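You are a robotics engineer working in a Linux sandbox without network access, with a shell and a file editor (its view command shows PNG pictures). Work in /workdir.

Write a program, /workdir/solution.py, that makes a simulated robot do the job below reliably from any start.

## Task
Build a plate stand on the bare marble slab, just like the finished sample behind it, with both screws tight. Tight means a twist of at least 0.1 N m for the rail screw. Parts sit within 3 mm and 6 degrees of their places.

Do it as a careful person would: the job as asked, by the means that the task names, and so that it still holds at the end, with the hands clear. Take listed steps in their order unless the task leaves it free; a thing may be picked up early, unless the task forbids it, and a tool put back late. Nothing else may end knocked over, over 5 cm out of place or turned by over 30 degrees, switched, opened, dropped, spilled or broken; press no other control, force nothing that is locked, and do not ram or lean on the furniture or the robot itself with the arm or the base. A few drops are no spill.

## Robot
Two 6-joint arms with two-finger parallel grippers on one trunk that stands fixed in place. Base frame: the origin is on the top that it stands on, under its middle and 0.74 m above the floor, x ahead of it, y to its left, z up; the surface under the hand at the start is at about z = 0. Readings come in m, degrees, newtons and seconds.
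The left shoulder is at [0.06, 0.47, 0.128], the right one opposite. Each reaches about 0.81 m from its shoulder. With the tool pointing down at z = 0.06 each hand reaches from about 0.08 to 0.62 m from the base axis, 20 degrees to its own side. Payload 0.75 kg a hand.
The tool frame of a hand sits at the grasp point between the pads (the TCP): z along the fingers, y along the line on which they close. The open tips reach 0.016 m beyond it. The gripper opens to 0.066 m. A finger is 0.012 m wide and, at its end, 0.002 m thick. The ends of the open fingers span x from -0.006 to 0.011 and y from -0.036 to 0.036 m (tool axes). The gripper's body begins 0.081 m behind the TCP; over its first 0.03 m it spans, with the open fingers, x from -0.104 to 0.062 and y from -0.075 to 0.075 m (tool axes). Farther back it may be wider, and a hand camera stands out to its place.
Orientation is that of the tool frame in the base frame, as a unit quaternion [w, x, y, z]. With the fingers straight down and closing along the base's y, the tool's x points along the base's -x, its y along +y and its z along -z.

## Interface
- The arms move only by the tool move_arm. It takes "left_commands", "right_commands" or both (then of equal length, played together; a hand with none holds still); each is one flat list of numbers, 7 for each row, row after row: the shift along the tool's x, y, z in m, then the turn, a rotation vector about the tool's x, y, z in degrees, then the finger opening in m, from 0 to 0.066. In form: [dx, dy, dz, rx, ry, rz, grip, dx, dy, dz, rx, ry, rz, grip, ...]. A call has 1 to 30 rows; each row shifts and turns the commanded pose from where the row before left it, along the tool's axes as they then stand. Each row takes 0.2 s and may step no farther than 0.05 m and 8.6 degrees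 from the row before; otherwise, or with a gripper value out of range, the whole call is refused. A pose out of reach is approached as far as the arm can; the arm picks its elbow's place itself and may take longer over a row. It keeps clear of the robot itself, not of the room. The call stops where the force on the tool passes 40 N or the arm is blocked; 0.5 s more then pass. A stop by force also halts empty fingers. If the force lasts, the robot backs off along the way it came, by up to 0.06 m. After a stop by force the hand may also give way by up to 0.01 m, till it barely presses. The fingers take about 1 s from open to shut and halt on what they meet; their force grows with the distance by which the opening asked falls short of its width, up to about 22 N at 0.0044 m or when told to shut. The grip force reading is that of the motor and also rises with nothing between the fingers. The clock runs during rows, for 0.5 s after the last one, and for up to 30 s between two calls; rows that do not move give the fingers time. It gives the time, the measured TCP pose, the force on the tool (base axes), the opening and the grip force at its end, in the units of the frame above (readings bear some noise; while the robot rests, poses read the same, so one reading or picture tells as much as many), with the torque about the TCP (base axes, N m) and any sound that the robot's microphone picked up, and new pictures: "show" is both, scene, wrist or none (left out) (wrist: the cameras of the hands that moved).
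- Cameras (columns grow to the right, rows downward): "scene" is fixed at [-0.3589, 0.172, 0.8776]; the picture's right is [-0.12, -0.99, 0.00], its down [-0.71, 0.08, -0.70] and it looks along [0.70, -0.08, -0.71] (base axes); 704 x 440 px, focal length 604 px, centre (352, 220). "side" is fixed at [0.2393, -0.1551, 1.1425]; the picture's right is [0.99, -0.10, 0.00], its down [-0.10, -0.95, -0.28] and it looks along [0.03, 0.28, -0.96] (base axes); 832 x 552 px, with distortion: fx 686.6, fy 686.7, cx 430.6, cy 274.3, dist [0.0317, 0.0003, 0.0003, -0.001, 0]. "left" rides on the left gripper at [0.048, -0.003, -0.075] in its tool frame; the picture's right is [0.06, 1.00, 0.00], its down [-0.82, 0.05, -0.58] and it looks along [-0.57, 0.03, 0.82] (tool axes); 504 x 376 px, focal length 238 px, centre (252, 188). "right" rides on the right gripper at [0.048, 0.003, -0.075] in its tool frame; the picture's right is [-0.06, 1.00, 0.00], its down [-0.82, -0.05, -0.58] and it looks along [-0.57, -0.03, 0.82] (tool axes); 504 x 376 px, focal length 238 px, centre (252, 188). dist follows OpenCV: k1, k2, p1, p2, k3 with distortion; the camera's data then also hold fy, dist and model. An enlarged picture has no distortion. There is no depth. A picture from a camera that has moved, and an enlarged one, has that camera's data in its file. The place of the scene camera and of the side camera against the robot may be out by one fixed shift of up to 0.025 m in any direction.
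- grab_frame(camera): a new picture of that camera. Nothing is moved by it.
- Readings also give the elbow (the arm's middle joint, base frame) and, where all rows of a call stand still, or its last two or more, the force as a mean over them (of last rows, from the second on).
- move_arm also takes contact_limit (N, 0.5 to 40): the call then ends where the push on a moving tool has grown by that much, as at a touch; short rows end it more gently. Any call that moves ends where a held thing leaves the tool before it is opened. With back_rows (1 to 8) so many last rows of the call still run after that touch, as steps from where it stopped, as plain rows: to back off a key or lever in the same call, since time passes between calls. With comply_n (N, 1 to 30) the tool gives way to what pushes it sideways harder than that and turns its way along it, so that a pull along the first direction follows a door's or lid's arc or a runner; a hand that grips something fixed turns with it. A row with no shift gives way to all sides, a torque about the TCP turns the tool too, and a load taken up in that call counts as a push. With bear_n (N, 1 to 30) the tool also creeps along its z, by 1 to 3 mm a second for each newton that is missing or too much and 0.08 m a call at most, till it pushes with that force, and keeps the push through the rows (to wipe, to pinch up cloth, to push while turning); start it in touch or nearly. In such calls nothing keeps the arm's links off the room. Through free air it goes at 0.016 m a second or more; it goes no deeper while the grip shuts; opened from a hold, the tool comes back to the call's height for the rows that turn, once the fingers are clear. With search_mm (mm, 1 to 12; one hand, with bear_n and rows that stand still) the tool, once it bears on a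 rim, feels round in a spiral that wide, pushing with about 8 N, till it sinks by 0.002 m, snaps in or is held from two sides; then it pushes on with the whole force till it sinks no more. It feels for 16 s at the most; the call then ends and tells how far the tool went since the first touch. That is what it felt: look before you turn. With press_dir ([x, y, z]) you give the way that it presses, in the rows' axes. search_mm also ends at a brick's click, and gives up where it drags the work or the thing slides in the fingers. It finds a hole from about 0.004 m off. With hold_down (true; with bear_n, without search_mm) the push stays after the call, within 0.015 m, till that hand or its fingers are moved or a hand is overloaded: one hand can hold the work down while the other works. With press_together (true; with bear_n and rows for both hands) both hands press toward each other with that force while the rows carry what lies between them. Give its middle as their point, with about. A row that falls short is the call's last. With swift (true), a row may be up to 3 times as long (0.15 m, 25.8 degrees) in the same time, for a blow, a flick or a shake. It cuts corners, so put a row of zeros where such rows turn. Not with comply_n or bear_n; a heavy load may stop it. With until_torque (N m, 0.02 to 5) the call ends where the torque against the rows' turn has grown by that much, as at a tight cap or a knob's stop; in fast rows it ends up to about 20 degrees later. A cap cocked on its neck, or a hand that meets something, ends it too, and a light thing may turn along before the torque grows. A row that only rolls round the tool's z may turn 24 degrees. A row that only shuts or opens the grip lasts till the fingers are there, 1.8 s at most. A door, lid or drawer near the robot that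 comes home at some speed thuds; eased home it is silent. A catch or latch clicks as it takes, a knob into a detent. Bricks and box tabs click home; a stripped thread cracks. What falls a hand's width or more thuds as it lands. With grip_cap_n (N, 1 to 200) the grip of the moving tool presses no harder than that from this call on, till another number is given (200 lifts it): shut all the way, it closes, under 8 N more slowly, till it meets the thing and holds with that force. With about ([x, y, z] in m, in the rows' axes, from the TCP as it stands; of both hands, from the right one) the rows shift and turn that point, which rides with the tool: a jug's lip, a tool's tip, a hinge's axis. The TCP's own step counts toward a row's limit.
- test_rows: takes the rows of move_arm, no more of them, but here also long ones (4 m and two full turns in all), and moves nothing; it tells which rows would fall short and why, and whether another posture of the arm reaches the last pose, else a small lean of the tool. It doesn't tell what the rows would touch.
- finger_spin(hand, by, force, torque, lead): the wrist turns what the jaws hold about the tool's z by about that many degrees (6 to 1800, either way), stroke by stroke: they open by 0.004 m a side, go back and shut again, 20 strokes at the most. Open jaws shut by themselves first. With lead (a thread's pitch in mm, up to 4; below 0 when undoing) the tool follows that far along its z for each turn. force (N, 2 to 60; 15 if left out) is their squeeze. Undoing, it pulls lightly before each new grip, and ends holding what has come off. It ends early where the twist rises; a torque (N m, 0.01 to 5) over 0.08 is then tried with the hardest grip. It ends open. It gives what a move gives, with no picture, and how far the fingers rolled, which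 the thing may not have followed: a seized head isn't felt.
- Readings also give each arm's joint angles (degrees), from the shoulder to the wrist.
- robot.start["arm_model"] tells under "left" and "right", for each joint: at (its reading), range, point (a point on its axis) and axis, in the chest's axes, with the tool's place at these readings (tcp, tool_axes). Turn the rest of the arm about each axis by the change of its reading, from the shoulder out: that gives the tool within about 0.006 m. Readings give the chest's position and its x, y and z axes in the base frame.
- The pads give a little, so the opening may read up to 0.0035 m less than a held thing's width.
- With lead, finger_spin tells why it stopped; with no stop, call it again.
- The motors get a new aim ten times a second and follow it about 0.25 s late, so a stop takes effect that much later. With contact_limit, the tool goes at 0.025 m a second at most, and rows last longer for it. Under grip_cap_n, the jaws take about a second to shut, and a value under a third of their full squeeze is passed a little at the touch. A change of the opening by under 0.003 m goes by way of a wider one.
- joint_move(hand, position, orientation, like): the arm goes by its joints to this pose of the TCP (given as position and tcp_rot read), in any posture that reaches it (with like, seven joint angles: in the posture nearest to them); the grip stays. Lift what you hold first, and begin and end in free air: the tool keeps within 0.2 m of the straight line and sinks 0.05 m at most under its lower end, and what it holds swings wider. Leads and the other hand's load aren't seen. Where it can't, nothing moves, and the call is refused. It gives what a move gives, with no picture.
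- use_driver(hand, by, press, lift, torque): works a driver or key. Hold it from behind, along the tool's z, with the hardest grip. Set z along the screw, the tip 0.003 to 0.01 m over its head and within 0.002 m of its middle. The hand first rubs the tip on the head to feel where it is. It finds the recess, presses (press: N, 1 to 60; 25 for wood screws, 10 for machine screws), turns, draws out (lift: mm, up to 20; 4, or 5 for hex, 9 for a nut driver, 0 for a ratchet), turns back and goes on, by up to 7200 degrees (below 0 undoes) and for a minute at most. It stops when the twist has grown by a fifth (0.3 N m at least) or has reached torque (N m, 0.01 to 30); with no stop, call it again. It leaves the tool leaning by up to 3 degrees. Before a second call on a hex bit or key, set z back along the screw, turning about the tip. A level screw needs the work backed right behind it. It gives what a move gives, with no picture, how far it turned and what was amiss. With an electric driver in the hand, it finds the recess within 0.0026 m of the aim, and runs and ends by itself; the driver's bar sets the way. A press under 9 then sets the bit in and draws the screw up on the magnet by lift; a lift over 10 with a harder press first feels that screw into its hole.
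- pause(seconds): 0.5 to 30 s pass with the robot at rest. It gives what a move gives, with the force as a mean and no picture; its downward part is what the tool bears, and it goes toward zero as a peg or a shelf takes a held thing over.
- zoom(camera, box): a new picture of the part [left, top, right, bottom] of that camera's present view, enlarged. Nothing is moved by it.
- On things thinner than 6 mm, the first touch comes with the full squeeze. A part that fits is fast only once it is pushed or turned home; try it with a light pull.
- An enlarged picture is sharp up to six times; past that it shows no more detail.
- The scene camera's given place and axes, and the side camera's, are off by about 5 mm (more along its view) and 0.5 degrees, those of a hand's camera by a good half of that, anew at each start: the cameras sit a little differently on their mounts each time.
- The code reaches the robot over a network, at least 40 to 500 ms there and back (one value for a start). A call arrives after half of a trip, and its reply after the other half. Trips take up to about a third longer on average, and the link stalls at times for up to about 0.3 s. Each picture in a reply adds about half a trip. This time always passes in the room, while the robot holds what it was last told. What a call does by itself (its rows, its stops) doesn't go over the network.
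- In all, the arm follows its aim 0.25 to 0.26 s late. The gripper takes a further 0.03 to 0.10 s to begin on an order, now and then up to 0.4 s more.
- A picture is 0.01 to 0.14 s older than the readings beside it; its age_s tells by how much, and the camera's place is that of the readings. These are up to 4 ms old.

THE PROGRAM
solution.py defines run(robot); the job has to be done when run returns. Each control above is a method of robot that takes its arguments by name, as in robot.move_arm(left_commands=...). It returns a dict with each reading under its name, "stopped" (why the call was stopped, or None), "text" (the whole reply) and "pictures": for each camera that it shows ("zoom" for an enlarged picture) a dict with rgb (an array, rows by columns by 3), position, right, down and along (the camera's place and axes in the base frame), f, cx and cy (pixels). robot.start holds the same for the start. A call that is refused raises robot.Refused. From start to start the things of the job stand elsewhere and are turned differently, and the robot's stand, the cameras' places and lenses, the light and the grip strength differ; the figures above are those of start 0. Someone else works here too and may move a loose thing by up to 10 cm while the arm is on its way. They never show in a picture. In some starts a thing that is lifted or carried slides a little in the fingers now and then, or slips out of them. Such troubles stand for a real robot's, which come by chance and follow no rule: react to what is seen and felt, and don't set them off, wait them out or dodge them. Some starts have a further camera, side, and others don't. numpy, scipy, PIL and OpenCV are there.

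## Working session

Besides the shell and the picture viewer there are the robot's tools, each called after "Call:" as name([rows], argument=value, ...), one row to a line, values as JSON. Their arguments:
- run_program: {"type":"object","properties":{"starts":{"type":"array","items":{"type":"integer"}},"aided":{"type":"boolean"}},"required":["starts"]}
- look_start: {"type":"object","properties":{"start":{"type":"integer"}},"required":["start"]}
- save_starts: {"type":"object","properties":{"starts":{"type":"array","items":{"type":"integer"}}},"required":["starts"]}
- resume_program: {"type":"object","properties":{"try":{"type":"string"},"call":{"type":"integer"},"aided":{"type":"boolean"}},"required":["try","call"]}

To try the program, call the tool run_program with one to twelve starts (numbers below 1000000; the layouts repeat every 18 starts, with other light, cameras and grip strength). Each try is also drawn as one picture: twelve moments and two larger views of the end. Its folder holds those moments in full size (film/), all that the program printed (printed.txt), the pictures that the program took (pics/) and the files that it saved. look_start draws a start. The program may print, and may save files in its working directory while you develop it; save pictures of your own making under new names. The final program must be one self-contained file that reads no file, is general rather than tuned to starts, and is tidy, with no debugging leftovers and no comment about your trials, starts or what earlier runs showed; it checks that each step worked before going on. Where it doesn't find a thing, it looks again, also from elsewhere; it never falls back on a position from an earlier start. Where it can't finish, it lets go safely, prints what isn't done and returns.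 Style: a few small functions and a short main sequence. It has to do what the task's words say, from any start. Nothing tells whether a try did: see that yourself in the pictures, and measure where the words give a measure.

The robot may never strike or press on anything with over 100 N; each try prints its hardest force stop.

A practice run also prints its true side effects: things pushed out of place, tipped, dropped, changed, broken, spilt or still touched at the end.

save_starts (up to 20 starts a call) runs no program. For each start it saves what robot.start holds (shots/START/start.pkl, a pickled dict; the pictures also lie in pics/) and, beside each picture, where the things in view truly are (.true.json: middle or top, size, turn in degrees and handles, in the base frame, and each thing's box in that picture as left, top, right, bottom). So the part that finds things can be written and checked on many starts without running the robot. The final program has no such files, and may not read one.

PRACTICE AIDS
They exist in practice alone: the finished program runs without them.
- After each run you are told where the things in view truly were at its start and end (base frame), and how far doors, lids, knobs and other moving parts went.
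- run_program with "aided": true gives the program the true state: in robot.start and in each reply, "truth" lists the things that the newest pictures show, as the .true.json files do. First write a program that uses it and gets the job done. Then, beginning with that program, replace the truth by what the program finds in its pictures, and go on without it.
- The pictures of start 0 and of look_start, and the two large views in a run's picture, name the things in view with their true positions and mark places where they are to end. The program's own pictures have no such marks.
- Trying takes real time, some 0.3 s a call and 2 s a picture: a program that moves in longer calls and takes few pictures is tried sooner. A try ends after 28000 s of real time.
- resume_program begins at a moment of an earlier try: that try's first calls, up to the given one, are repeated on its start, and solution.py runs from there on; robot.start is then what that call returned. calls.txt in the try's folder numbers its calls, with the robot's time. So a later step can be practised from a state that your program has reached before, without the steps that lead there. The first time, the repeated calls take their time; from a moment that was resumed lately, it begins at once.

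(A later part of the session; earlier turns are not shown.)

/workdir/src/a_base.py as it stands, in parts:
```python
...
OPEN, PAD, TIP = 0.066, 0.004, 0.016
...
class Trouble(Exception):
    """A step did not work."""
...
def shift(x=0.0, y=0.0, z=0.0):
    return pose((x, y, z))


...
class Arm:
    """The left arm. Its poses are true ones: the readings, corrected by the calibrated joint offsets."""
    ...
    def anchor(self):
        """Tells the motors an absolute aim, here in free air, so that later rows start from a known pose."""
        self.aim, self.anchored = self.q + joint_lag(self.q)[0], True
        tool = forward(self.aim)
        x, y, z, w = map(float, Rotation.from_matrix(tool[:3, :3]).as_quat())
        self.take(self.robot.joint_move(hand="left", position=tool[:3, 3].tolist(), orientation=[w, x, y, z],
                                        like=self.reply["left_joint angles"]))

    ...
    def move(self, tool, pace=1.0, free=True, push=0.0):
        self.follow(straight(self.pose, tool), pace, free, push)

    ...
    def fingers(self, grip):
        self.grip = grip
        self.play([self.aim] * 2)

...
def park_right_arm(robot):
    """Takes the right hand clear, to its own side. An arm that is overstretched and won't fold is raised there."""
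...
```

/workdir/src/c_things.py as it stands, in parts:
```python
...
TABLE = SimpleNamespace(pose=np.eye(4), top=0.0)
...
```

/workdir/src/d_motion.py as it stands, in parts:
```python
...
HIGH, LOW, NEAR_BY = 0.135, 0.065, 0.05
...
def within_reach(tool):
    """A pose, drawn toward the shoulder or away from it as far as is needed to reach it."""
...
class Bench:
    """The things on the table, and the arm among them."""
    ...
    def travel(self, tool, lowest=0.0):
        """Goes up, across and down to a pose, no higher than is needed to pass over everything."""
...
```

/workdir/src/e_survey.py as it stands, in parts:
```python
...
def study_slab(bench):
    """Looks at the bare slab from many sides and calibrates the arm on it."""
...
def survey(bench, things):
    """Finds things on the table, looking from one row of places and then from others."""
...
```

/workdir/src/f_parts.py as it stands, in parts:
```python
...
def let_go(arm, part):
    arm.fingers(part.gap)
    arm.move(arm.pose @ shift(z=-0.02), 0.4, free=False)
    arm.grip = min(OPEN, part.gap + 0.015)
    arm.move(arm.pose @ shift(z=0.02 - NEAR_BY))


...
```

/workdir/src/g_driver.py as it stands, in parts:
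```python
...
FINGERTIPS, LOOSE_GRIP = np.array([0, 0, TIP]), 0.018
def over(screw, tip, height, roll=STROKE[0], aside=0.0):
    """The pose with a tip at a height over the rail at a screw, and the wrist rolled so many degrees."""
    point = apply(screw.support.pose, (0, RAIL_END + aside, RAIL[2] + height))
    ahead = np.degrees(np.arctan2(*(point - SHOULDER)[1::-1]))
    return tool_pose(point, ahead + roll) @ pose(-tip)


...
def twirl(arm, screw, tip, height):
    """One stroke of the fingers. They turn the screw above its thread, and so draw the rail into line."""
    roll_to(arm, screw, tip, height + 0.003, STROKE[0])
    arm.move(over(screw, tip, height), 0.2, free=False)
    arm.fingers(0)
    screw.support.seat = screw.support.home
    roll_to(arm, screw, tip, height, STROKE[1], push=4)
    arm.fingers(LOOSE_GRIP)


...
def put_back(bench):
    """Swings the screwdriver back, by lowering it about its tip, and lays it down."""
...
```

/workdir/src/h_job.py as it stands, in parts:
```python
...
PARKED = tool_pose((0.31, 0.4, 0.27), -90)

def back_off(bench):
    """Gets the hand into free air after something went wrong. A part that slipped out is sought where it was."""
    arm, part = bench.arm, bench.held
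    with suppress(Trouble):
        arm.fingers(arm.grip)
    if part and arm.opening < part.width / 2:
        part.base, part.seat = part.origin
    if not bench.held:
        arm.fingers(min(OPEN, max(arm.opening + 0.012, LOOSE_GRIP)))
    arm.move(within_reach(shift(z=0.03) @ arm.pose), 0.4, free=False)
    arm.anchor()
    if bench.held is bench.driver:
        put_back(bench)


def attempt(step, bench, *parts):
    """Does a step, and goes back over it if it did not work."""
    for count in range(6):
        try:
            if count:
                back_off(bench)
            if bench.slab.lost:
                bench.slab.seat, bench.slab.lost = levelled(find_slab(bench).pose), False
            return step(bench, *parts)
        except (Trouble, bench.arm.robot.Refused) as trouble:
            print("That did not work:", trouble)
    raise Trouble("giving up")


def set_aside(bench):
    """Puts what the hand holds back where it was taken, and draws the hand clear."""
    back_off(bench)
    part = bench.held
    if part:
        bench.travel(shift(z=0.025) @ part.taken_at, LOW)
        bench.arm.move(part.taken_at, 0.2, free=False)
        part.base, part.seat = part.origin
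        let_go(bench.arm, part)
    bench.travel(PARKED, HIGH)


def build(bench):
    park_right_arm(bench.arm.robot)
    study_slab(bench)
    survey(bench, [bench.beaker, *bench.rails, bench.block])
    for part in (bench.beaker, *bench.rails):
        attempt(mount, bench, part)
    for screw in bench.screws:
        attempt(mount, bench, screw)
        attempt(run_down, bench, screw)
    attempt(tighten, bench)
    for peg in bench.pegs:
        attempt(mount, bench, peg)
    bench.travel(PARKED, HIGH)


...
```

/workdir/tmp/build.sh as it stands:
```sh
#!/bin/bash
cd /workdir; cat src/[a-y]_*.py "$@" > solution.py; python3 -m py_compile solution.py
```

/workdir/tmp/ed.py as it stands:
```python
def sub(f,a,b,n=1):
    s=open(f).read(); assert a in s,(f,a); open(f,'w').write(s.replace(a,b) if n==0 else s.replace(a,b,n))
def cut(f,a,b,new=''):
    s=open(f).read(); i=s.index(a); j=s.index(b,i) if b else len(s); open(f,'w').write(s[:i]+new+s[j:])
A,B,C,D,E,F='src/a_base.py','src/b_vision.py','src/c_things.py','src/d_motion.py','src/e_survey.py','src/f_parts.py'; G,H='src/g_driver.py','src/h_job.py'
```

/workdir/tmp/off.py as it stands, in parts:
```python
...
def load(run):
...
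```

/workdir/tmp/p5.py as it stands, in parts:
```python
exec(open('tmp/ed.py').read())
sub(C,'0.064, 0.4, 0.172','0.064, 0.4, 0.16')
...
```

```bash
cd /workdir/runs; awk '$1>70 && $1<=228' 058_start66/trace.txt | grep "in hand\|  to" | cut -c1-150 | head -60; cd ..; grep -h "^b\|^!\|calls" runs/05[3678]*/printed.txt | grep -o "b[0-9]*" | sort | uniq -c
```

```text
72    in hand True #2 57 0.55 [ 0.   0.2 -0.1  0.1 -0.1  0. ] [37.1  0.3 38.7] true [ 351. -122.] z[ 52. 137.] tilt 0 yaw 150.0
76      to [ 0.7 -0.4  3. ] at [ 1.7 -1.7  7.5] F [-0.2, -0.2, 6.7] op 48.4
78    in hand True #0 71 0.67 [ 0.1  0.8  0.4  0.8 -0.1 -0. ] [37.4  0.4 37.9] true [ 352. -124.] z[ 51. 138.] tilt 1 yaw 150.0
80      to [-0.2  0.9  3. ] at [ 0.1 -0.9  6. ] F [0.4, -1.1, 6.7] op 48.4
82    in hand True #0 60 0.58 [-0.1  0.4  0.9 -0.7  0.   0. ] [37.2  0.3 36.9] true [ 351. -123.] z[ 50. 137.] tilt 2 yaw 150.0
84      to [-0.5 -0.9  3. ] at [ 0.9 -2.5  8.5] F [1.2, -0.8, 8.6] op 48.4
86    in hand True #2 38 0.39 [ 0.1 -1.9  0.4 -4.  -0.1  0. ] [35.5  0.4 37.7] true [ 352. -126.] z[ 50. 140.] tilt 4 yaw 150.0
90      to [1.  0.4 3. ] at [ 0.7 -0.9  6.1] F [-0.7, 1.2, 3.5] op 48.4
92    in hand True #0 40 0.42 [-0.   2.1  0.4  1.4 -0.1  0. ] [37.   0.4 36.2] true [ 353. -124.] z[ 44. 139.] tilt 9 yaw 150.0
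98      to [-1.   0.4  3. ] at [-0.1 -0.8  4.4] F [2.1, -3.6, 5.8] op 48.4
99      to [-1.   0.4 -1. ] at [ 0.1 -1.4  4.3] F [1.1, -1.8, 9.4] op 48.4
101    in hand True #0 42 0.44 [-0.  -0.2 -0.2 -0.8 -0.1  0. ] [37.   0.3 36.5] true [ 353. -126.] z[ 46. 138.] tilt 7 yaw 150.0
109      to [ 0.5 -1.1  3. ] at [ 0.3 -1.2  4.7] F [-0.9, 2.2, 5.2] op 48.4
110      to [ 0.5 -1.1 -1. ] at [ 0.8 -2.7  4.9] F [-1.9, 2.2, 8.8] op 48.4
112    in hand True #0 36 0.40 [ 0.2  0.2  0.7 -1.5 -0.1 -0. ] [36.7  0.5 35.8] true [ 354. -127.] z[ 43. 138.] tilt 10 yaw 150.0
118      to [0.4 1.2 3. ] at [ 0.5 -0.9  6.2] F [-0.2, 0.9, 5.2] op 48.4
120    in hand True #0 34 0.38 [ 0.   0.2 -0.2 -0.1 -0.1  0. ] [37.   0.5 35.9] true [ 353. -126.] z[ 44. 140.] tilt 11 yaw 150.0
122      to [-1.1 -0.7  3. ] at [-0.2 -1.5  6.2] F [0.1, -0.8, 3.9] op 48.4
124    in hand True #0 38 0.43 [ 0.  -0.2 -0.   0.  -0.1  0. ] [36.8  0.6 36.1] true [ 353. -127.] z[ 44. 140.] tilt 11 yaw 151.0
128      to [ 1.4 -0.3  3. ] at [ 1.1 -1.7  5.9] F [0.1, 1.4, 3.7] op 48.4
130    in hand True #2 39 0.45 [-0.  -0.4 -0.3 -0.9 -0.   0. ] [36.6  0.5 36.5] true [ 355. -127.] z[ 43. 139.] tilt 11 yaw 150.0
132      to [-0.8  1.2  3. ] at [ 0.1 -0.3  6.2] F [0.8, -2.9, 4.7] op 48.4
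134    in hand True #2 35 0.40 [-0.  -0.1 -0.1 -0.5  0.   0. ] [36.6  0.5 36.7] true [ 354. -126.] z[ 45. 142.] tilt 12 yaw 151.0
136      to [-0.2 -1.5  3. ] at [ 1.  -3.2  6.1] F [4.1, -7.3, 10.9] op 48.4
143    in hand True #0 30 0.34 [-0.   0.4  0.4  0.1 -0.   0. ] [36.7  0.5 36.1] true [ 354. -127.] z[ 45. 144.] tilt 14 yaw 151.0
145      to [ 0. -0.  3.] at [ 0.4 -2.3  6.3] F [-0.5, 1.8, 5.7] op 48.4
147    in hand True #0 34 0.39 [-0.   0.   0.   0.4  0.  -0. ] [36.7  0.5 36.1] true [ 354. -128.] z[ 43. 140.] tilt 13 yaw 150.0
153      to [ 0. -0.  3.] at [-0.5 -1.5  6.2] F [0.9, -1.5, 3.7] op 48.4
155    in hand True #0 32 0.37 [ 0.  -0.  -0.1 -0.2 -0.   0. ] [36.7  0.5 36.2] true [ 354. -127.] z[ 44. 141.] tilt 12 yaw 150.0
157      to [ 0.  -0.4  3. ] at [ 0.9 -1.6  6.5] F [2.1, -3.9, 5.3] op 48.4
159    in hand True #0 31 0.36 [ 0.  -0.3 -0.  -0.1 -0.  -0. ] [36.4  0.5 36.3] true [ 355. -127.] z[ 43. 141.] tilt 13 yaw 151.0
165      to [0.3 0.4 3. ] at [ 0.  -0.7  6.7] F [-1.6, 3.5, 3.3] op 48.4
167    in hand True #0 33 0.37 [-0.  -0.1  0.   0.1 -0.   0. ] [36.4  0.5 36.3] true [ 354. -127.] z[ 41. 139.] tilt 13 yaw 151.0
171      to [-0.7 -0.1  3. ] at [-1.1 -0.4  6.6] F [-6.0, 12.3, 3.9] op 48.4
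173    in hand True #0 34 0.39 [ 0.   0.2 -0.   0.  -0.  -0. ] [36.5  0.5 36.3] true [ 353. -127.] z[ 43. 141.] tilt 13 yaw 151.0
177      to [ 0.7 -0.4  3. ] at [ 1.4 -1.9  6.2] F [1.6, -3.2, 5.8] op 48.4
179    in hand True #0 34 0.39 [-0.   0.2  0.   0.   0.   0. ] [36.7  0.5 36.2] true [ 354. -129.] z[ 45. 142.] tilt 13 yaw 151.0
185      to [-0.2  0.9  3. ] at [ 0.3 -1.6  6.3] F [2.6, -6.2, 9.1] op 48.4
187    in hand True #2 31 0.36 [ 0.  -0.2 -0.1 -0.7 -0.   0. ] [36.5  0.5 36.4] true [ 355. -128.] z[ 44. 141.] tilt 12 yaw 150.0
189      to [-0.5 -0.9  3. ] at [ 0.1 -2.5  6.4] F [1.2, -3.3, 6.3] op 48.4
191    in hand True #0 34 0.40 [-0.   0.5  0.  -0.1 -0.   0. ] [37.   0.5 36.1] true [ 355. -129.] z[ 45. 142.] tilt 13 yaw 151.0
197      to [1.  0.4 3. ] at [ 0.9 -0.6  6.6] F [-0.6, -0.5, 4.9] op 48.4
199    in hand True #0 32 0.37 [ 0.  -0.1  0.1  1.  -0.  -0. ] [36.8  0.5 36.1] true [ 356. -128.] z[ 46. 144.] tilt 13 yaw 151.0
203      to [-1.   0.4  3. ] at [ 0.7 -0.9  6. ] F [2.1, -3.9, 6.4] op 48.4
205    in hand True #0 33 0.38 [-0.  -0.1 -0.1 -0.  -0.   0. ] [36.8  0.5 36.2] true [ 354. -127.] z[ 43. 140.] tilt 12 yaw 151.0
209      to [ 0.5 -1.1  3. ] at [ 0.8 -2.   6. ] F [-2.5, 4.9, 4.1] op 48.4
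211    in hand True #1 35 0.37 [-0.1  1.4  1.4  3.7  0.1 -0. ] [37.2  0.4 34.3] true [ 355. -129.] z[ 44. 141.] tilt 12 yaw 151.0
213      to [0.4 1.2 3. ] at [-0.2 -0.8  5.8] F [1.6, -3.5, 6.6] op 48.4
215    in hand True #2 36 0.40 [-0.  -2.3 -1.4 -3.4  0.   0. ] [36.2  0.3 36.7] true [ 352. -126.] z[ 43. 136.] tilt 8 yaw 150.0
217      to [-1.1 -0.7  3. ] at [ 0.1 -2.6  5.8] F [1.1, -3.6, 5.9] op 48.4
218      to [-1.1 -0.7 -1. ] at [ 0.5 -3.   5.7] F [5.3, -12.1, 0.6] op 48.4
220    in hand True #0 37 0.43 [-0.   1.2  0.1  0.5  0.  -0. ] [37.1  0.3 36. ] true [ 354. -128.] z[ 45. 141.] tilt 11 yaw 150.0
222      to [ 1.4 -0.3  3. ] at [ 0.6 -1.2  5.8] F [-3.9, 9.2, 3.4] op 48.4
223      to [ 1.4 -0.3 -1. ] at [ 1.2 -2.3  5.8] F [-0.3, -0.2, 8.8] op 48.4
225    in hand True #0 26 0.30 [ 0.1  0.2  0.7 -0.4 -0.  -0. ] [37.   0.4 35.3] true [ 355. -129.] z[ 45. 142.] tilt 12 yaw 151.0
     35 b1
      7 b2
      3 b3
      1 b4
      1 b5
      1 b7
```

```bash
cd /workdir; python3 tmp/show.py 058_start66 3 0.85 42:inspect 68:inspect 100:inspect 133:inspect 233:inspect 246:inspect 2>&1 | tail -3 || true; grep "in hand" runs/058_start66/trace.txt | awk '{print $1}' | head -36 | tr '\n' ' '
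```

```text
    f=f[len(f)-len(calls)+calls.index(call)]
                          ~~~~~~~~~~~^^^^^^
ValueError: 100 is not in list
42 46 58 62 68 72 78 82 86 92 101 112 120 124 130 134 143 147 155 159 167 173 179 187 191 199 205 211 215 220 225 233 242 246 275 280 
```

```bash
cd /workdir; python3 tmp/show.py 058_start66 3 0.85 42:inspect 68:inspect 82:inspect 92:inspect 134:inspect 246:inspect; grep -l "b[3-9] " runs/05[3678]*/printed.txt
```

```text
runs/053_start20/printed.txt
runs/053_start30/printed.txt
runs/053_start32/printed.txt
runs/056_start36/printed.txt
runs/057_start58/printed.txt
runs/058_start55/printed.txt
```

View /workdir/tmp/a.png

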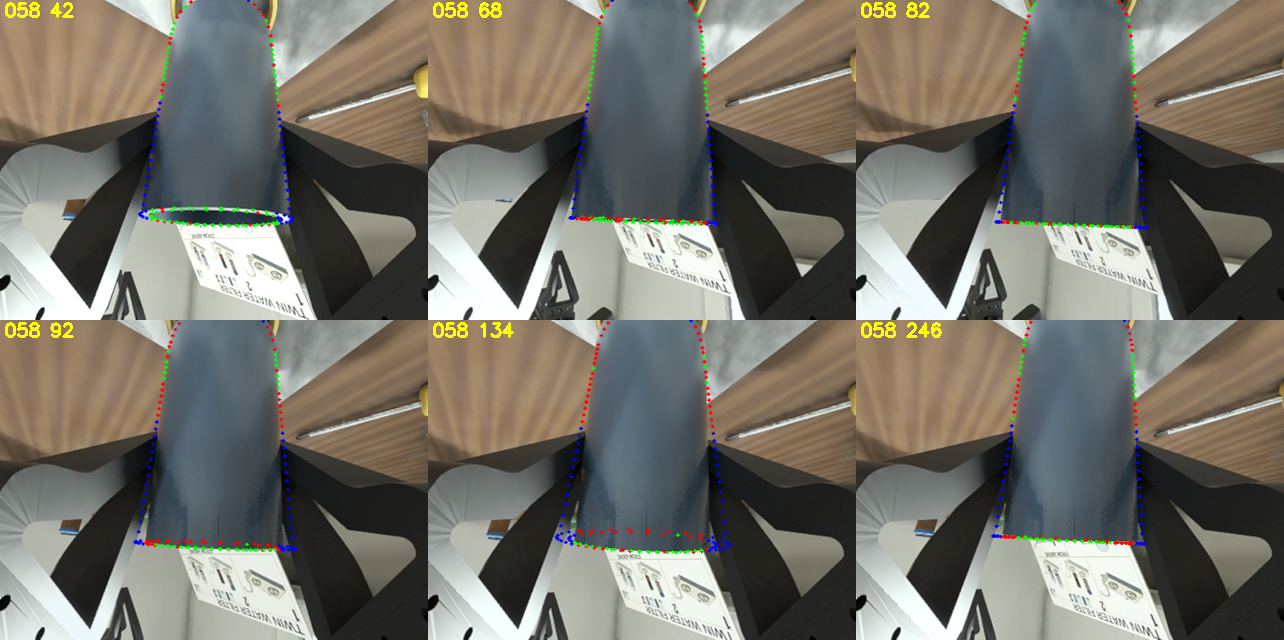

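```bash
cd /workdir; python3 - <<'E'
import pickle,numpy as np,glob,re
d=pickle.load(open('runs/058_start73/log.pkl','rb'))
for i in range(182,210):
    n,k,r=d['log'][i]; print(i+1,len(k['left_commands'])//7,r['clock'],r['left_position'],r['left_ft_force'],r['left_wrist_torque'],r['left_opening'],r['left_joint angles'][-1])
for f in sorted(glob.glob('runs/05[678]*/trace.txt')):
    L=[l for l in open(f) if 'twirled' in l]
    op=[float(l.split()[-1]) for l in L]; F=[float(l.split()[-3]) for l in L]
    print(f[5:17],' '.join('%.0f%s'%(a,'' if o>8.5 else '(%.0f)'%o) for a,o in zip(F,op)))
E
```

```text
183 4 306.3 [0.3895, 0.1244, 0.0749] [1.0, -1.5, -4.1] [-0.09, -0.18, 0.01] 0.0 134.9
184 2 307.6 [0.3905, 0.1238, 0.0765] [2.0, -2.5, -3.4] [-0.1, -0.06, 0.01] 0.018 134.9
185 3 309.0 [0.3898, 0.1258, 0.0637] [0.4, -1.2, 3.0] [0.09, 0.16, -0.01] 0.018 135.4
186 3 310.4 [0.3892, 0.1257, 0.0589] [-1.4, 1.7, 1.6] [0.14, 0.08, -0.02] 0.018 135.1
187 2 311.9 [0.3894, 0.1257, 0.0587] [-3.5, 4.1, 0.3] [-0.1, -0.13, -0.01] 0.0099 135.1
188 15 315.6 [0.3895, 0.1262, 0.0582] [5.2, -5.0, -4.1] [0.09, 0.07, 0.03] 0.0099 -134.8
189 2 316.9 [0.3893, 0.1262, 0.0582] [5.3, -5.3, -1.2] [0.03, -0.08, -0.03] 0.0177 -134.9
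190 15 320.6 [0.3901, 0.1255, 0.0629] [1.8, -1.2, -2.8] [-0.05, 0.02, 0.04] 0.0177 135.3
191 5 322.3 [0.3884, 0.1262, 0.0568] [-2.9, 2.6, 0.4] [-0.15, -0.12, 0.0] 0.0177 135.0
192 2 323.6 [0.3893, 0.1262, 0.0571] [-0.8, 1.8, 4.4] [0.05, 0.03, -0.01] 0.0095 135.0
193 15 327.4 [0.388, 0.1268, 0.0567] [-4.7, 4.9, -6.8] [-0.1, -0.22, 0.03] 0.0095 -135.0
194 2 328.7 [0.3892, 0.1258, 0.0587] [-3.4, 3.5, -3.7] [-0.15, -0.08, 0.04] 0.0177 -135.0
195 15 332.4 [0.3891, 0.1257, 0.062] [1.2, -0.6, -2.7] [-0.06, -0.07, -0.01] 0.0177 135.1
196 5 334.2 [0.3884, 0.1257, 0.0557] [-1.9, 1.6, 0.5] [-0.13, -0.1, 0.02] 0.0177 135.2
197 2 335.5 [0.388, 0.1257, 0.0557] [-0.4, 2.2, 4.3] [0.04, -0.03, -0.05] 0.0095 135.2
198 15 339.4 [0.3878, 0.1273, 0.0561] [-6.4, 4.7, -11.5] [-0.14, -0.18, 0.1] 0.0095 -134.4
199 2 340.7 [0.3887, 0.1261, 0.058] [-0.4, 0.4, -3.3] [-0.11, -0.04, 0.03] 0.0177 -134.7
200 15 344.5 [0.3899, 0.1244, 0.0638] [-1.0, 0.7, -1.9] [-0.15, -0.16, 0.0] 0.0177 135.1
201 5 346.3 [0.3914, 0.1235, 0.0633] [0.9, -0.2, 12.4] [0.24, 0.28, -0.03] 0.0177 135.4
202 2 347.6 [0.3875, 0.12, 0.0637] [-0.2, -2.8, 15.5] [0.29, 0.22, -0.01] 0.0 135.5
203 15 351.3 [0.3877, 0.1322, 0.0575] [-7.7, 8.2, 8.6] [0.14, 0.13, 0.02] 0.0 -134.3
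204 2 353.1 [0.3939, 0.1397, 0.0569] [-4.9, 10.3, 12.7] [0.12, 0.17, -0.06] 0.0163 -135.4
205 15 356.8 [0.383, 0.1155, 0.0603] [-4.7, 2.5, -0.1] [-0.12, -0.07, -0.01] 0.0177 135.1
206 3 358.1 [0.3824, 0.1169, 0.0581] [3.0, -8.0, 3.4] [0.03, 0.11, -0.04] 0.0177 135.0
207 2 359.6 [0.3915, 0.1262, 0.0578] [2.2, -2.3, 0.5] [-0.16, -0.13, 0.0] 0.0 135.1
208 15 363.5 [0.389, 0.1293, 0.0557] [-2.1, 3.0, 5.2] [0.08, 0.05, 0.02] 0.0 -134.2
209 2 365.1 [0.3916, 0.1346, 0.0558] [-2.5, 7.2, 9.4] [-0.04, -0.09, 0.01] 0.0167 -134.6
210 15 368.8 [0.386, 0.1182, 0.0612] [0.6, -2.5, 0.5] [0.11, 0.11, -0.06] 0.0177 135.0
056_start21/ 3 -2 3 4 3 -2 7 8 -6 -2 -2 -9 -4 1 4 6
056_start31/ 1 0 5 -2 -6 -0 4 5 0 1 -0 2 -4 2 4 5
056_start36/ 3 -3 -3 -8 -5 -0 2 3 1 -1 -0 -1 -1 2 5 5
056_start37/ 1 -3 -3 -2 1 4 7 8 4 -5 -2 1 -0 1 4 9
056_start40/ -0 -2 1 -1 2 6 7 7 -3 -9 3 -9 -4 -2 3 7
056_start44/ 7 4 4 4 2 7 2 2 -7 -13 -3 0 2 3 6 4
056_start45/ -6 -11 -10 -8 -5 4 6 4 -1 -9 -1 -3 2 -0 7 3
056_start46/ 2 -9 -0 -2 1 4 6 9 6 -14 -11 -9 5 0 4 8
056_start49/ -5 -3 0 -5 2 1 2 5 2 -0 -12 -4 -6 6 4 8
056_start51/ -3 -5 -1 1 0 2 3 6 1 -5 0 -3 1 4 4 8
056_start52/ -0 -8 -2 -4 -4 3 5 5 5 -6 -8 -7 -3 2 4 7
056_start53/ 1 -1 2 0 -3 5 2 8 -7 -11 1 -11 -7 3 17(0) 4
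057_start49/ 2 1 1 -2 -4 3 6 3 4 -12 -11 -8 -11 1 8 8
057_start54/ 3 -2 -6 2 4 2 2 1 3 -12 3 -9 -0 -10 2 -0 6
057_start55/ -3 -7 1 -4 2 4 6 2 -3 0 -3 1 -7 1 6 8
057_start56/ -7 6 -8 -4 1 2 7 4 -2 2 -9 1 -1 1 2 7
057_start57/ 6 -3 -6 -3 -1 4 8 3 -1 -10 -6 -6 5 6 7 10
057_start58/ 1 -5 -4 -4 -2 0 2 4 -6 -7 -12 -10 -6 2 5 8
057_start60/ -7 -4 -4 5 -5 4 4 6 -6 -3 -8 -7 -8 -2 4 8
057_start61/ -7 -0 1 0 5 2 5 9 2 0 1 1 4 3 6 8
057_start63/ -3 -9 -3 1 -4 6 5 5 -12 -7 -4 -1 0 5 6 5
057_start64/ 1 -6 -6 1 1 3 6 5 -7 -12 -6 -4 -4 4 9 3
057_start66/ 1 1 -2 2 -3 4 4 4 -8 -12 -12 -9 -1 5 6 6
057_start68/ -5 -7 -8 -3 4 4 4 9 1 -8 -0 1 -0 2 4 6
058_start55/ 2 -4 -1 -4 0 -1 8 4 -5 -5 -5 2 -4 -0 6 8
058_start58/ 0 -5 -5 -6 -3 3 4 9 -1 -3 -8 -2 -3 -4 4 12
058_start66/ 4 4 -2 1 1 0 3 -1 -1 -3 -8 -6 3 4 4 6
058_start68/ -2 3 -3 1 -4 -3 -1 2 3 -5 0 -3 3 2 4 3
058_start70/ -2 -7 1 4 -3 3 2 3 -3 3 2 -9 4 1 3 8
058_start73/ -4 -7 -12 9(0) 5(0) 1(0) 1(0) -3(0) -1 -1 2 1 7 6 3 -8 2 1 -0 8 13
058_start74/ -1 3 1 -0 3 1 2 4 -3 -5 -4 -5 0 4 2 3
058_start77/ -0 4 -9 -8 -4 -4 3 11 -5 -7 -2 -1 4 3 0 6
058_start81/ 3 -2 -12 0 -1 3 4 7 -12 -14 -11 -4 -4 5 5 12
058_start84/ 2 6 -3 1 -7 0 9 4 4 -9 -4 -7 -4 2 -2 12
058_start85/ -1 -4 -6 -5 -5 5 4 8 -8 -12 -7 -8 8 9 10 9
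058_start86/ 4 -3 -8 1 3 6 5 -3 -13 -5 -1 -7 2 4 6 9
```

```bash
cd /workdir; python3 - <<'E'
exec(open('tmp/ed.py').read())
sub(G,'''    arm.move(over(screw, tip, height), 0.2, free=False)
    arm.fingers(0)
    screw.support.seat = screw.support.home
''','''    arm.move(over(screw, tip, height), 0.2, free=False)
    arm.fingers(0)
    if arm.opening < screw.width / 2:
        raise Trouble("the fingers missed the head of the screw")
    screw.support.seat = screw.support.home
''')
cut(H,'def back_off','def attempt','''def put_down(bench):
    """Puts what the hand holds back where it was taken."""
    arm, part = bench.arm, bench.held
    if part is bench.driver:
        return put_back(bench)
    bench.travel(shift(z=0.025) @ part.taken_at, LOW)
    arm.move(part.taken_at, 0.2, free=False)
    part.base, part.seat = part.origin
    let_go(arm, part)


def back_off(bench):
    """Gets the hand into free air after something went wrong. A thing from the table goes back, for a fresh grip."""
    arm, part = bench.arm, bench.held
    with suppress(Trouble):
        arm.fingers(arm.grip)
    if part and arm.opening < part.width / 2:
        part.base, part.seat = part.origin
    if not bench.held:
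        arm.fingers(min(OPEN, max(arm.opening + 0.012, LOOSE_GRIP)))
    arm.move(within_reach(shift(z=0.03) @ arm.pose), 0.4, free=False)
    arm.anchor()
    if bench.held and part.origin[0] is TABLE:
        put_down(bench)


''')
cut(H,'def set_aside','def build','''def set_aside(bench):
    """Lets go safely, and draws the hand clear."""
    back_off(bench)
    if bench.held:
        put_down(bench)
    bench.travel(PARKED, HIGH)


''')
E
cat > tmp/e20.py <<'E'
real_insert = insert
def insert(bench, part):
    global spiral
    if getattr(part, 'tried', 0): return real_insert(bench, part)
    part.tried = 1; keep = spiral
    def off(count, step):
        if count == 5: raise Trouble('forced')
        return shift(0.003 * (part.name == 'rail'), -0.003)
    spiral = off
    try: real_insert(bench, part)
    finally: spiral = keep
def experiment(robot):
    bench = Bench(Arm(robot))
    park_right_arm(bench.arm.robot)
    study_slab(bench)
    survey(bench, [bench.beaker, *bench.rails, bench.block])
    for part in (bench.beaker, *bench.rails):
        attempt(mount, bench, part)
    bench.travel(PARKED, HIGH)
E
tmp/build.sh tmp/dev.py tmp/e20.py; head -c 900 runs/058_start73/calls.txt; echo; sed -n '560,563p' runs/058_start73/calls.txt | cut -c1-400; ls runs/058_start73
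```

```text
1 0.9 s joint_move
2 4.6 s move_arm
3 5.9 s move_arm
4 6.8 s move_arm
5 8.9 s move_arm
6 9.9 s move_arm
7 12.2 s move_arm
8 13.2 s move_arm
9 15.8 s move_arm
10 16.7 s move_arm
11 19.4 s move_arm
12 20.4 s move_arm
13 23.6 s move_arm
14 24.6 s move_arm
15 26.9 s move_arm
16 27.9 s move_arm
17 33.5 s move_arm
18 34.4 s move_arm
19 37.3 s move_arm
20 38.3 s move_arm
21 41.9 s move_arm
22 42.9 s move_arm
23 44.9 s move_arm
24 45.8 s move_arm
25 47.9 s move_arm
26 48.8 s move_arm
27 50.9 s move_arm
28 51.8 s move_arm
29 57.0 s test_rows
30 60.7 s move_arm
31 62.0 s move_arm
32 63.0 s move_arm
33 64.2 s move_arm
34 65.3 s move_arm
35 67.1 s move_arm
36 68.1 s joint_move
37 69.4 s move_arm
38 72.4 s move_arm
39 73.3 s move_arm
40 75.4 s move_arm
41 76.7 s move_arm
42 77.6 s move_arm
43 79.7 s move_arm
44 80.6 s move_arm
45 82.7 s move_arm
46 84.0 s move_arm
47 85.0 s move_arm
48 86.3 s test_ro
560 1006.4 s move_arm
561 1008.3 s move_arm
562 1009.8 s move_arm
563 1011.7 s move_arm
calls.txt
film
film.png
log.pkl
pics
printed.txt
solution.py
trace.txt
```

Call:
run_program(starts=[66,70,74,85,77], aided=true)

```text
start 66: the program ran to its end; ended at 508 s after 292 calls; force stops 0; side effects: none; picture: runs/059_start66/film.png
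truly, at the start (base frame, m): beech rail middle [0.483, 0.345, 0.01], turned 42.0 degrees; short peg middle [0.251, 0.384, 0.039], turned 101.0 degrees; short peg middle [0.258, 0.349, 0.039], turned 101.0 degrees; short peg middle [0.265, 0.313, 0.039], turned 101.0 degrees; short peg middle [0.272, 0.278, 0.039], turned 101.0 degrees; short peg middle [0.278, 0.243, 0.039], turned 101.0 degrees; beech rail middle [0.129, 0.123, 0.01], turned 79.0 degrees; long peg middle [0.298, 0.393, 0.059], turned 101.0 degrees; long peg middle [0.305, 0.358, 0.059], turned 101.0 degrees; long peg middle [0.312, 0.322, 0.059], turned 101.0 degrees; long peg middle [0.319, 0.287, 0.059], turned 101.0 degrees; long peg middle [0.325, 0.252, 0.059], turned 101.0 degrees; cutlery beaker middle [0.531, 0.118, 0.043], turned 162.0 degrees; rail screw middle [0.286, 0.203, 0.022], turned 101.0 degrees; rail screw middle [0.333, 0.212, 0.022], turned 101.0 degrees; filter bowl middle [0.36, -0.428, 0.08], turned -90.0 degrees
truly, at the end (base frame, m): beech rail middle [0.393, 0.03, 0.028], turned -90.0 degrees; short peg middle [0.251, 0.384, 0.039], turned 101.0 degrees; short peg middle [0.258, 0.349, 0.039], turned 101.0 degrees; short peg middle [0.265, 0.313, 0.039], turned 101.0 degrees; short peg middle [0.272, 0.278, 0.039], turned 101.0 degrees; short peg middle [0.278, 0.243, 0.039], turned 101.0 degrees; beech rail middle [0.308, 0.03, 0.028], turned 90.0 degrees; long peg middle [0.298, 0.393, 0.059], turned 101.0 degrees; long peg middle [0.305, 0.358, 0.059], turned 101.0 degrees; long peg middle [0.312, 0.322, 0.059], turned 101.0 degrees; long peg middle [0.319, 0.287, 0.059], turned 101.0 degrees; long peg middle [0.325, 0.252, 0.059], turned 101.0 degrees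; cutlery beaker middle [0.35, -0.121, 0.061], turned 151.0 degrees; rail screw middle [0.286, 0.203, 0.022], turned 101.0 degrees; rail screw middle [0.333, 0.212, 0.022], turned 101.0 degrees; filter bowl middle [0.36, -0.428, 0.08], turned -90.0 degrees
That did not work: forced
That did not work: forced
That did not work: forced
!68 b1 !163 r1 !253 r1 | 292 calls 675 s

start 70: the program ran to its end; ended at 531 s after 327 calls; force stops 0; side effects: none; picture: runs/059_start70/film.png
truly, at the start (base frame, m): beech rail middle [0.434, 0.301, 0.01], turned -83.0 degrees; short peg middle [0.289, 0.382, 0.039], turned 87.0 degrees; short peg middle [0.287, 0.346, 0.039], turned 87.0 degrees; short peg middle [0.285, 0.31, 0.039], turned 87.0 degrees; short peg middle [0.283, 0.274, 0.039], turned 87.0 degrees; short peg middle [0.281, 0.238, 0.039], turned 87.0 degrees; beech rail middle [0.498, 0.327, 0.01], turned -95.0 degrees; long peg middle [0.337, 0.38, 0.059], turned 87.0 degrees; long peg middle [0.335, 0.344, 0.059], turned 87.0 degrees; long peg middle [0.333, 0.308, 0.059], turned 87.0 degrees; long peg middle [0.331, 0.272, 0.059], turned 87.0 degrees; long peg middle [0.329, 0.236, 0.059], turned 87.0 degrees; cutlery beaker middle [0.161, 0.162, 0.043], turned -171.0 degrees; rail screw middle [0.279, 0.199, 0.022], turned 87.0 degrees; rail screw middle [0.327, 0.196, 0.022], turned 87.0 degrees; filter bowl middle [0.36, -0.428, 0.08], turned -90.0 degrees
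truly, at the end (base frame, m): beech rail middle [0.392, 0.03, 0.028], turned -90.0 degrees; short peg middle [0.289, 0.382, 0.039], turned 87.0 degrees; short peg middle [0.287, 0.346, 0.039], turned 87.0 degrees; short peg middle [0.285, 0.31, 0.039], turned 87.0 degrees; short peg middle [0.283, 0.274, 0.039], turned 87.0 degrees; short peg middle [0.281, 0.238, 0.039], turned 87.0 degrees; beech rail middle [0.309, 0.03, 0.028], turned -90.0 degrees; long peg middle [0.337, 0.38, 0.059], turned 87.0 degrees; long peg middle [0.335, 0.344, 0.059], turned 87.0 degrees; long peg middle [0.333, 0.308, 0.059], turned 87.0 degrees; long peg middle [0.331, 0.272, 0.059], turned 87.0 degrees; long peg middle [0.329, 0.236, 0.059], turned 87.0 degrees; cutlery beaker middle [0.35, -0.122, 0.061], turned -169.0 degrees; rail screw middle [0.279, 0.199, 0.022], turned 87.0 degrees; rail screw middle [0.327, 0.196, 0.022], turned 87.0 degrees; filter bowl middle [0.36, -0.428, 0.08], turned -90.0 degrees
That did not work: forced
That did not work: forced
That did not work: forced
!78 b1 !175 r1 !268 r4 | 327 calls 716 s

start 74: the program ran to its end; ended at 449 s after 285 calls; force stops 0; side effects: none; picture: runs/059_start74/film.png
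truly, at the start (base frame, m): beech rail middle [0.082, 0.241, 0.01], turned -112.0 degrees; short peg middle [0.299, 0.454, 0.039], turned 87.0 degrees; short peg middle [0.298, 0.418, 0.039], turned 87.0 degrees; short peg middle [0.296, 0.382, 0.039], turned 87.0 degrees; short peg middle [0.294, 0.346, 0.039], turned 87.0 degrees; short peg middle [0.292, 0.31, 0.039], turned 87.0 degrees; beech rail middle [0.464, 0.287, 0.01], turned -106.0 degrees; long peg middle [0.347, 0.451, 0.059], turned 87.0 degrees; long peg middle [0.345, 0.416, 0.059], turned 87.0 degrees; long peg middle [0.344, 0.38, 0.059], turned 87.0 degrees; long peg middle [0.342, 0.344, 0.059], turned 87.0 degrees; long peg middle [0.34, 0.308, 0.059], turned 87.0 degrees; cutlery beaker middle [0.491, 0.096, 0.043], turned 83.0 degrees; rail screw middle [0.29, 0.27, 0.022], turned 87.0 degrees; rail screw middle [0.338, 0.268, 0.022], turned 87.0 degrees; filter bowl middle [0.36, -0.428, 0.08], turned -90.0 degrees
truly, at the end (base frame, m): beech rail middle [0.308, 0.03, 0.028], turned -90.0 degrees; short peg middle [0.299, 0.454, 0.039], turned 87.0 degrees; short peg middle [0.298, 0.418, 0.039], turned 87.0 degrees; short peg middle [0.296, 0.382, 0.039], turned 87.0 degrees; short peg middle [0.294, 0.346, 0.039], turned 87.0 degrees; short peg middle [0.292, 0.31, 0.039], turned 87.0 degrees; beech rail middle [0.393, 0.03, 0.028], turned -90.0 degrees; long peg middle [0.347, 0.451, 0.059], turned 87.0 degrees; long peg middle [0.345, 0.416, 0.059], turned 87.0 degrees; long peg middle [0.344, 0.38, 0.059], turned 87.0 degrees; long peg middle [0.342, 0.344, 0.059], turned 87.0 degrees; long peg middle [0.34, 0.308, 0.059], turned 87.0 degrees; cutlery beaker middle [0.349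, -0.122, 0.061], turned 67.0 degrees; rail screw middle [0.29, 0.27, 0.022], turned 87.0 degrees; rail screw middle [0.338, 0.268, 0.022], turned 87.0 degrees; filter bowl middle [0.36, -0.428, 0.08], turned -90.0 degrees
That did not work: forced
That did not work: forced
That did not work: forced
!72 b1 !156 r1 !242 r1 | 285 calls 620 s

start 85: the program ran to its end; ended at 509 s after 311 calls; force stops 0; side effects: none; picture: runs/059_start85/film.png
truly, at the start (base frame, m): beech rail middle [0.241, 0.297, 0.01], turned 104.0 degrees; short peg middle [0.061, 0.277, 0.039], turned 100.0 degrees; short peg middle [0.067, 0.241, 0.039], turned 100.0 degrees; short peg middle [0.073, 0.206, 0.039], turned 100.0 degrees; short peg middle [0.079, 0.17, 0.039], turned 100.0 degrees; short peg middle [0.085, 0.135, 0.039], turned 100.0 degrees; beech rail middle [0.369, 0.375, 0.01], turned 62.0 degrees; long peg middle [0.108, 0.285, 0.059], turned 100.0 degrees; long peg middle [0.114, 0.249, 0.059], turned 100.0 degrees; long peg middle [0.12, 0.214, 0.059], turned 100.0 degrees; long peg middle [0.126, 0.178, 0.059], turned 100.0 degrees; long peg middle [0.132, 0.143, 0.059], turned 100.0 degrees; cutlery beaker middle [0.419, 0.185, 0.043], turned 97.0 degrees; rail screw middle [0.092, 0.095, 0.022], turned 100.0 degrees; rail screw middle [0.139, 0.103, 0.022], turned 100.0 degrees; filter bowl middle [0.26, -0.428, 0.08], turned -90.0 degrees
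truly, at the end (base frame, m): beech rail middle [0.208, 0.03, 0.028], turned 90.0 degrees; short peg middle [0.061, 0.277, 0.039], turned 100.0 degrees; short peg middle [0.067, 0.241, 0.039], turned 100.0 degrees; short peg middle [0.073, 0.206, 0.039], turned 100.0 degrees; short peg middle [0.079, 0.17, 0.039], turned 100.0 degrees; short peg middle [0.085, 0.135, 0.039], turned 100.0 degrees; beech rail middle [0.292, 0.03, 0.028], turned -90.0 degrees; long peg middle [0.108, 0.285, 0.059], turned 100.0 degrees; long peg middle [0.114, 0.249, 0.059], turned 100.0 degrees; long peg middle [0.12, 0.214, 0.059], turned 100.0 degrees; long peg middle [0.126, 0.178, 0.059], turned 100.0 degrees; long peg middle [0.132, 0.143, 0.059], turned 100.0 degrees; cutlery beaker middle [0.25, -0.122, 0.061], turned 68.0 degrees; rail screw middle [0.092, 0.095, 0.022], turned 100.0 degrees; rail screw middle [0.139, 0.103, 0.022], turned 100.0 degrees; filter bowl middle [0.26, -0.428, 0.08], turned -90.0 degrees
That did not work: forced
That did not work: forced
b1 !121 r6 !246 r4 | 311 calls 714 s

start 77: the program ran to its end; ended at 495 s after 332 calls; force stops 0; side effects: none; picture: runs/059_start77/film.png
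truly, at the start (base frame, m): beech rail middle [0.361, 0.354, 0.01], turned -94.0 degrees; short peg middle [0.179, 0.393, 0.039], turned 91.0 degrees; short peg middle [0.179, 0.357, 0.039], turned 91.0 degrees; short peg middle [0.18, 0.321, 0.039], turned 91.0 degrees; short peg middle [0.18, 0.285, 0.039], turned 91.0 degrees; short peg middle [0.181, 0.249, 0.039], turned 91.0 degrees; beech rail middle [0.505, 0.309, 0.01], turned -71.0 degrees; long peg middle [0.227, 0.393, 0.059], turned 91.0 degrees; long peg middle [0.227, 0.357, 0.059], turned 91.0 degrees; long peg middle [0.228, 0.321, 0.059], turned 91.0 degrees; long peg middle [0.228, 0.285, 0.059], turned 91.0 degrees; long peg middle [0.229, 0.249, 0.059], turned 91.0 degrees; cutlery beaker middle [0.491, 0.115, 0.043], turned -62.0 degrees; rail screw middle [0.181, 0.209, 0.022], turned 91.0 degrees; rail screw middle [0.229, 0.209, 0.022], turned 91.0 degrees; filter bowl middle [0.36, -0.428, 0.08], turned -90.0 degrees
truly, at the end (base frame, m): beech rail middle [0.309, 0.03, 0.028], turned -90.0 degrees; short peg middle [0.179, 0.393, 0.039], turned 91.0 degrees; short peg middle [0.179, 0.357, 0.039], turned 91.0 degrees; short peg middle [0.18, 0.321, 0.039], turned 91.0 degrees; short peg middle [0.18, 0.285, 0.039], turned 91.0 degrees; short peg middle [0.181, 0.249, 0.039], turned 91.0 degrees; beech rail middle [0.392, 0.03, 0.028], turned -90.0 degrees; long peg middle [0.227, 0.393, 0.059], turned 91.0 degrees; long peg middle [0.227, 0.357, 0.059], turned 91.0 degrees; long peg middle [0.228, 0.321, 0.059], turned 91.0 degrees; long peg middle [0.228, 0.285, 0.059], turned 91.0 degrees; long peg middle [0.229, 0.249, 0.059], turned 91.0 degrees; cutlery beaker middle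 [0.35, -0.121, 0.061], turned -96.0 degrees; rail screw middle [0.181, 0.209, 0.022], turned 91.0 degrees; rail screw middle [0.229, 0.209, 0.022], turned 91.0 degrees; filter bowl middle [0.36, -0.428, 0.08], turned -90.0 degrees
That did not work: the beaker is not where it was
That did not work: forced
That did not work: forced
That did not work: forced
!33 !88 b1 !194 r1 !289 r1 | 332 calls 641 s
```

```bash
cd /workdir; python3 - <<'E'
import glob,re
for f in sorted(glob.glob('runs/058*/trace.txt')):
    S=[];cur=[]
    for l in open(f):
        m=re.search(r'push tip .* q5 (-?\d+) Mz (\S+)',l)
        if m: cur.append((int(m[1]),float(m[2])))
        elif cur: S.append(cur);cur=[]
    out=[]
    for s in S:
        k=min(range(len(s)),key=lambda i:s[i][0]); out.append('%d: %s | %s'%(s[k][0],' '.join('%.2f'%b for a,b in s[max(0,k-1):k+1]),' '.join('%.2f'%b for a,b in s[k+1:])))
    print(f[9:16],'   ||   '.join(out))
E
for r in runs/058*; do echo -n "$r: "; grep "tip scores" $r/trace.txt | awk '{print $4 $5}' | tr -d "[]'" | tr '\n' ' ' | cut -c1-170; done; grep -h "   tip \[" runs/058_start{55,58,66,68,81,85}/trace.txt | cut -c1-34 | paste - - - -
```

```text
start55 19: 0.32 0.41 | -0.02   ||   74: 0.33 0.38 | -0.01
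start58 15: 0.36 0.40 | -0.04   ||   69: 0.37 0.39 | -0.03
start66 17: 0.30 0.38 | 0.00   ||   91: 0.30 0.35 | -0.01
start68 18: 0.35 0.43 | -0.05   ||   82: 0.41 0.33 | -0.01
start70 20: 0.35 0.38 | -0.05   ||   74: 0.32 0.37 | -0.01
start73 98: 0.30 0.31 | -0.03   ||   63: 0.34 0.44 | -0.02
start74 -138: 0.01 0.02 |    ||   94: 0.33 0.34 | -0.02   ||   -30: 0.41 0.40 | -0.01
start77 21: 0.30 0.34 | -0.01   ||   -3: 0.33 0.43 | -0.02
start81 62: 0.33 0.36 | 0.00   ||   43: 0.35 0.31 | -0.02
start84 7: 0.30 0.42 | -0.05   ||   -131: 0.03 0.00 |    ||   -13: 0.34 0.41 | -0.06
start85 -134: 0.00 0.02 |    ||   54: 0.32 0.31 | -0.04   ||   35: 0.30 0.42 | 0.01
start86 24: 0.31 0.39 | 0.00   ||   78: 0.32 0.39 | -0.02
runs/058_start55: 1.17,0.59 1.17,0.44 0.96,0.63 0.96,0.41 0.89,0.59 0.89,0.48 0.92,0.59 0.92,0.46 
runs/058_start58: 1.28,0.52 1.09,0.50 1.29,0.56 1.27,0.56 1.29,0.62 1.27,0.62 1.33,0.62 1.24,0.62 
runs/058_start66: 3.08,0.68 3.08,0.67 2.97,0.56 2.77,0.56 2.87,0.65 2.68,0.61 2.95,0.53 2.73,0.53 
runs/058_start68: 1.54,0.56 1.54,0.56 1.52,0.59 1.52,0.58 1.58,0.53 1.58,0.52 1.69,0.62 1.69,0.62 
runs/058_start70: 2.80,0.36 2.80,0.18 2.60,0.26 2.60,0.16 2.54,0.37 2.52,0.25 2.60,0.33 2.60,0.22 
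runs/058_start73: 2.67,0.49 2.67,0.49 2.79,0.57 2.79,0.56 2.73,0.60 2.73,0.60 2.77,0.47 2.77,0.47 
runs/058_start74: 2.24,0.31 2.08,0.23 2.30,0.29 2.07,0.27 2.11,0.45 2.01,0.44 2.31,0.49 1.90,0.49 2.17,0.42 2.01,0.42 2.28,0.50 2.13,0.50 
runs/058_start77: 1.77,0.34 1.77,0.26 1.82,0.33 1.82,0.24 1.83,0.26 1.83,0.20 1.78,0.26 0.46,0.16 
runs/058_start81: 1.00,0.37 1.00,0.36 1.22,0.30 1.22,0.30 1.18,0.34 1.18,0.33 1.30,0.36 1.30,0.36 
runs/058_start84: 1.76,0.77 1.59,0.77 1.70,0.86 1.59,0.83 1.79,0.90 1.64,0.87 1.67,0.84 1.59,0.82 1.83,0.90 1.63,0.87 1.82,0.87 1.57,0.84 
runs/058_start85: 2.58,0.28 2.32,0.26 2.39,0.31 2.21,0.28 2.59,0.31 2.34,0.31 2.44,0.33 2.22,0.33 2.63,0.22 2.36,0.21 2.33,0.24 2.16,0.23 
runs/058_start86: 1.12,0.47 1.12,0.46 1.18,0.44 1.18,0.44 1.12,0.47 1.12,0.45 1.07,0.45 1.07,0.42 
423    tip [ -6.3  14.2 167.2] tru	442    tip [ -6.3  13.7 164.8] tru	487    tip [ -7.8  12.2 164.8] tru	505    tip [ -7.8  12.  165.1] tru
353    tip [ -5.3   9.5 168.6] tru	371    tip [ -5.2   8.8 167.8] tru	414    tip [ -5.8   8.  167.8] tru	433    tip [ -6.8   8.  167.5] tru
602    tip [ -1.5  12.5 167.7] tru	620    tip [ -3.8  11.  166.7] tru	669    tip [ -4.7   9.3 166.7] tru	687    tip [ -5.    9.  166.5] tru
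356    tip [  0.   12.2 166.3] tru	374    tip [ -0.8  11.5 165.9] tru	420    tip [ -1.5  10.  165.9] tru	438    tip [ -2.7  10.  165.5] tru
340    tip [ -3.8  13.2 166.1] tru	360    tip [ -5.   12.7 164. ] tru	398    tip [ -4.8  11.7 164. ] tru	417    tip [ -5.5  11.7 164.3] tru
403    tip [ -3.5   3.2 166.9] tru	421    tip [ -4.8   3.7 167.1] tru	494    tip [ -4.8   3.2 167.1] tru	513    tip [ -4.7   2.8 167. ] tru
551    tip [ -3.3   2.3 167. ] tru	569    tip [ -5.5   3.  166.7] tru		
```

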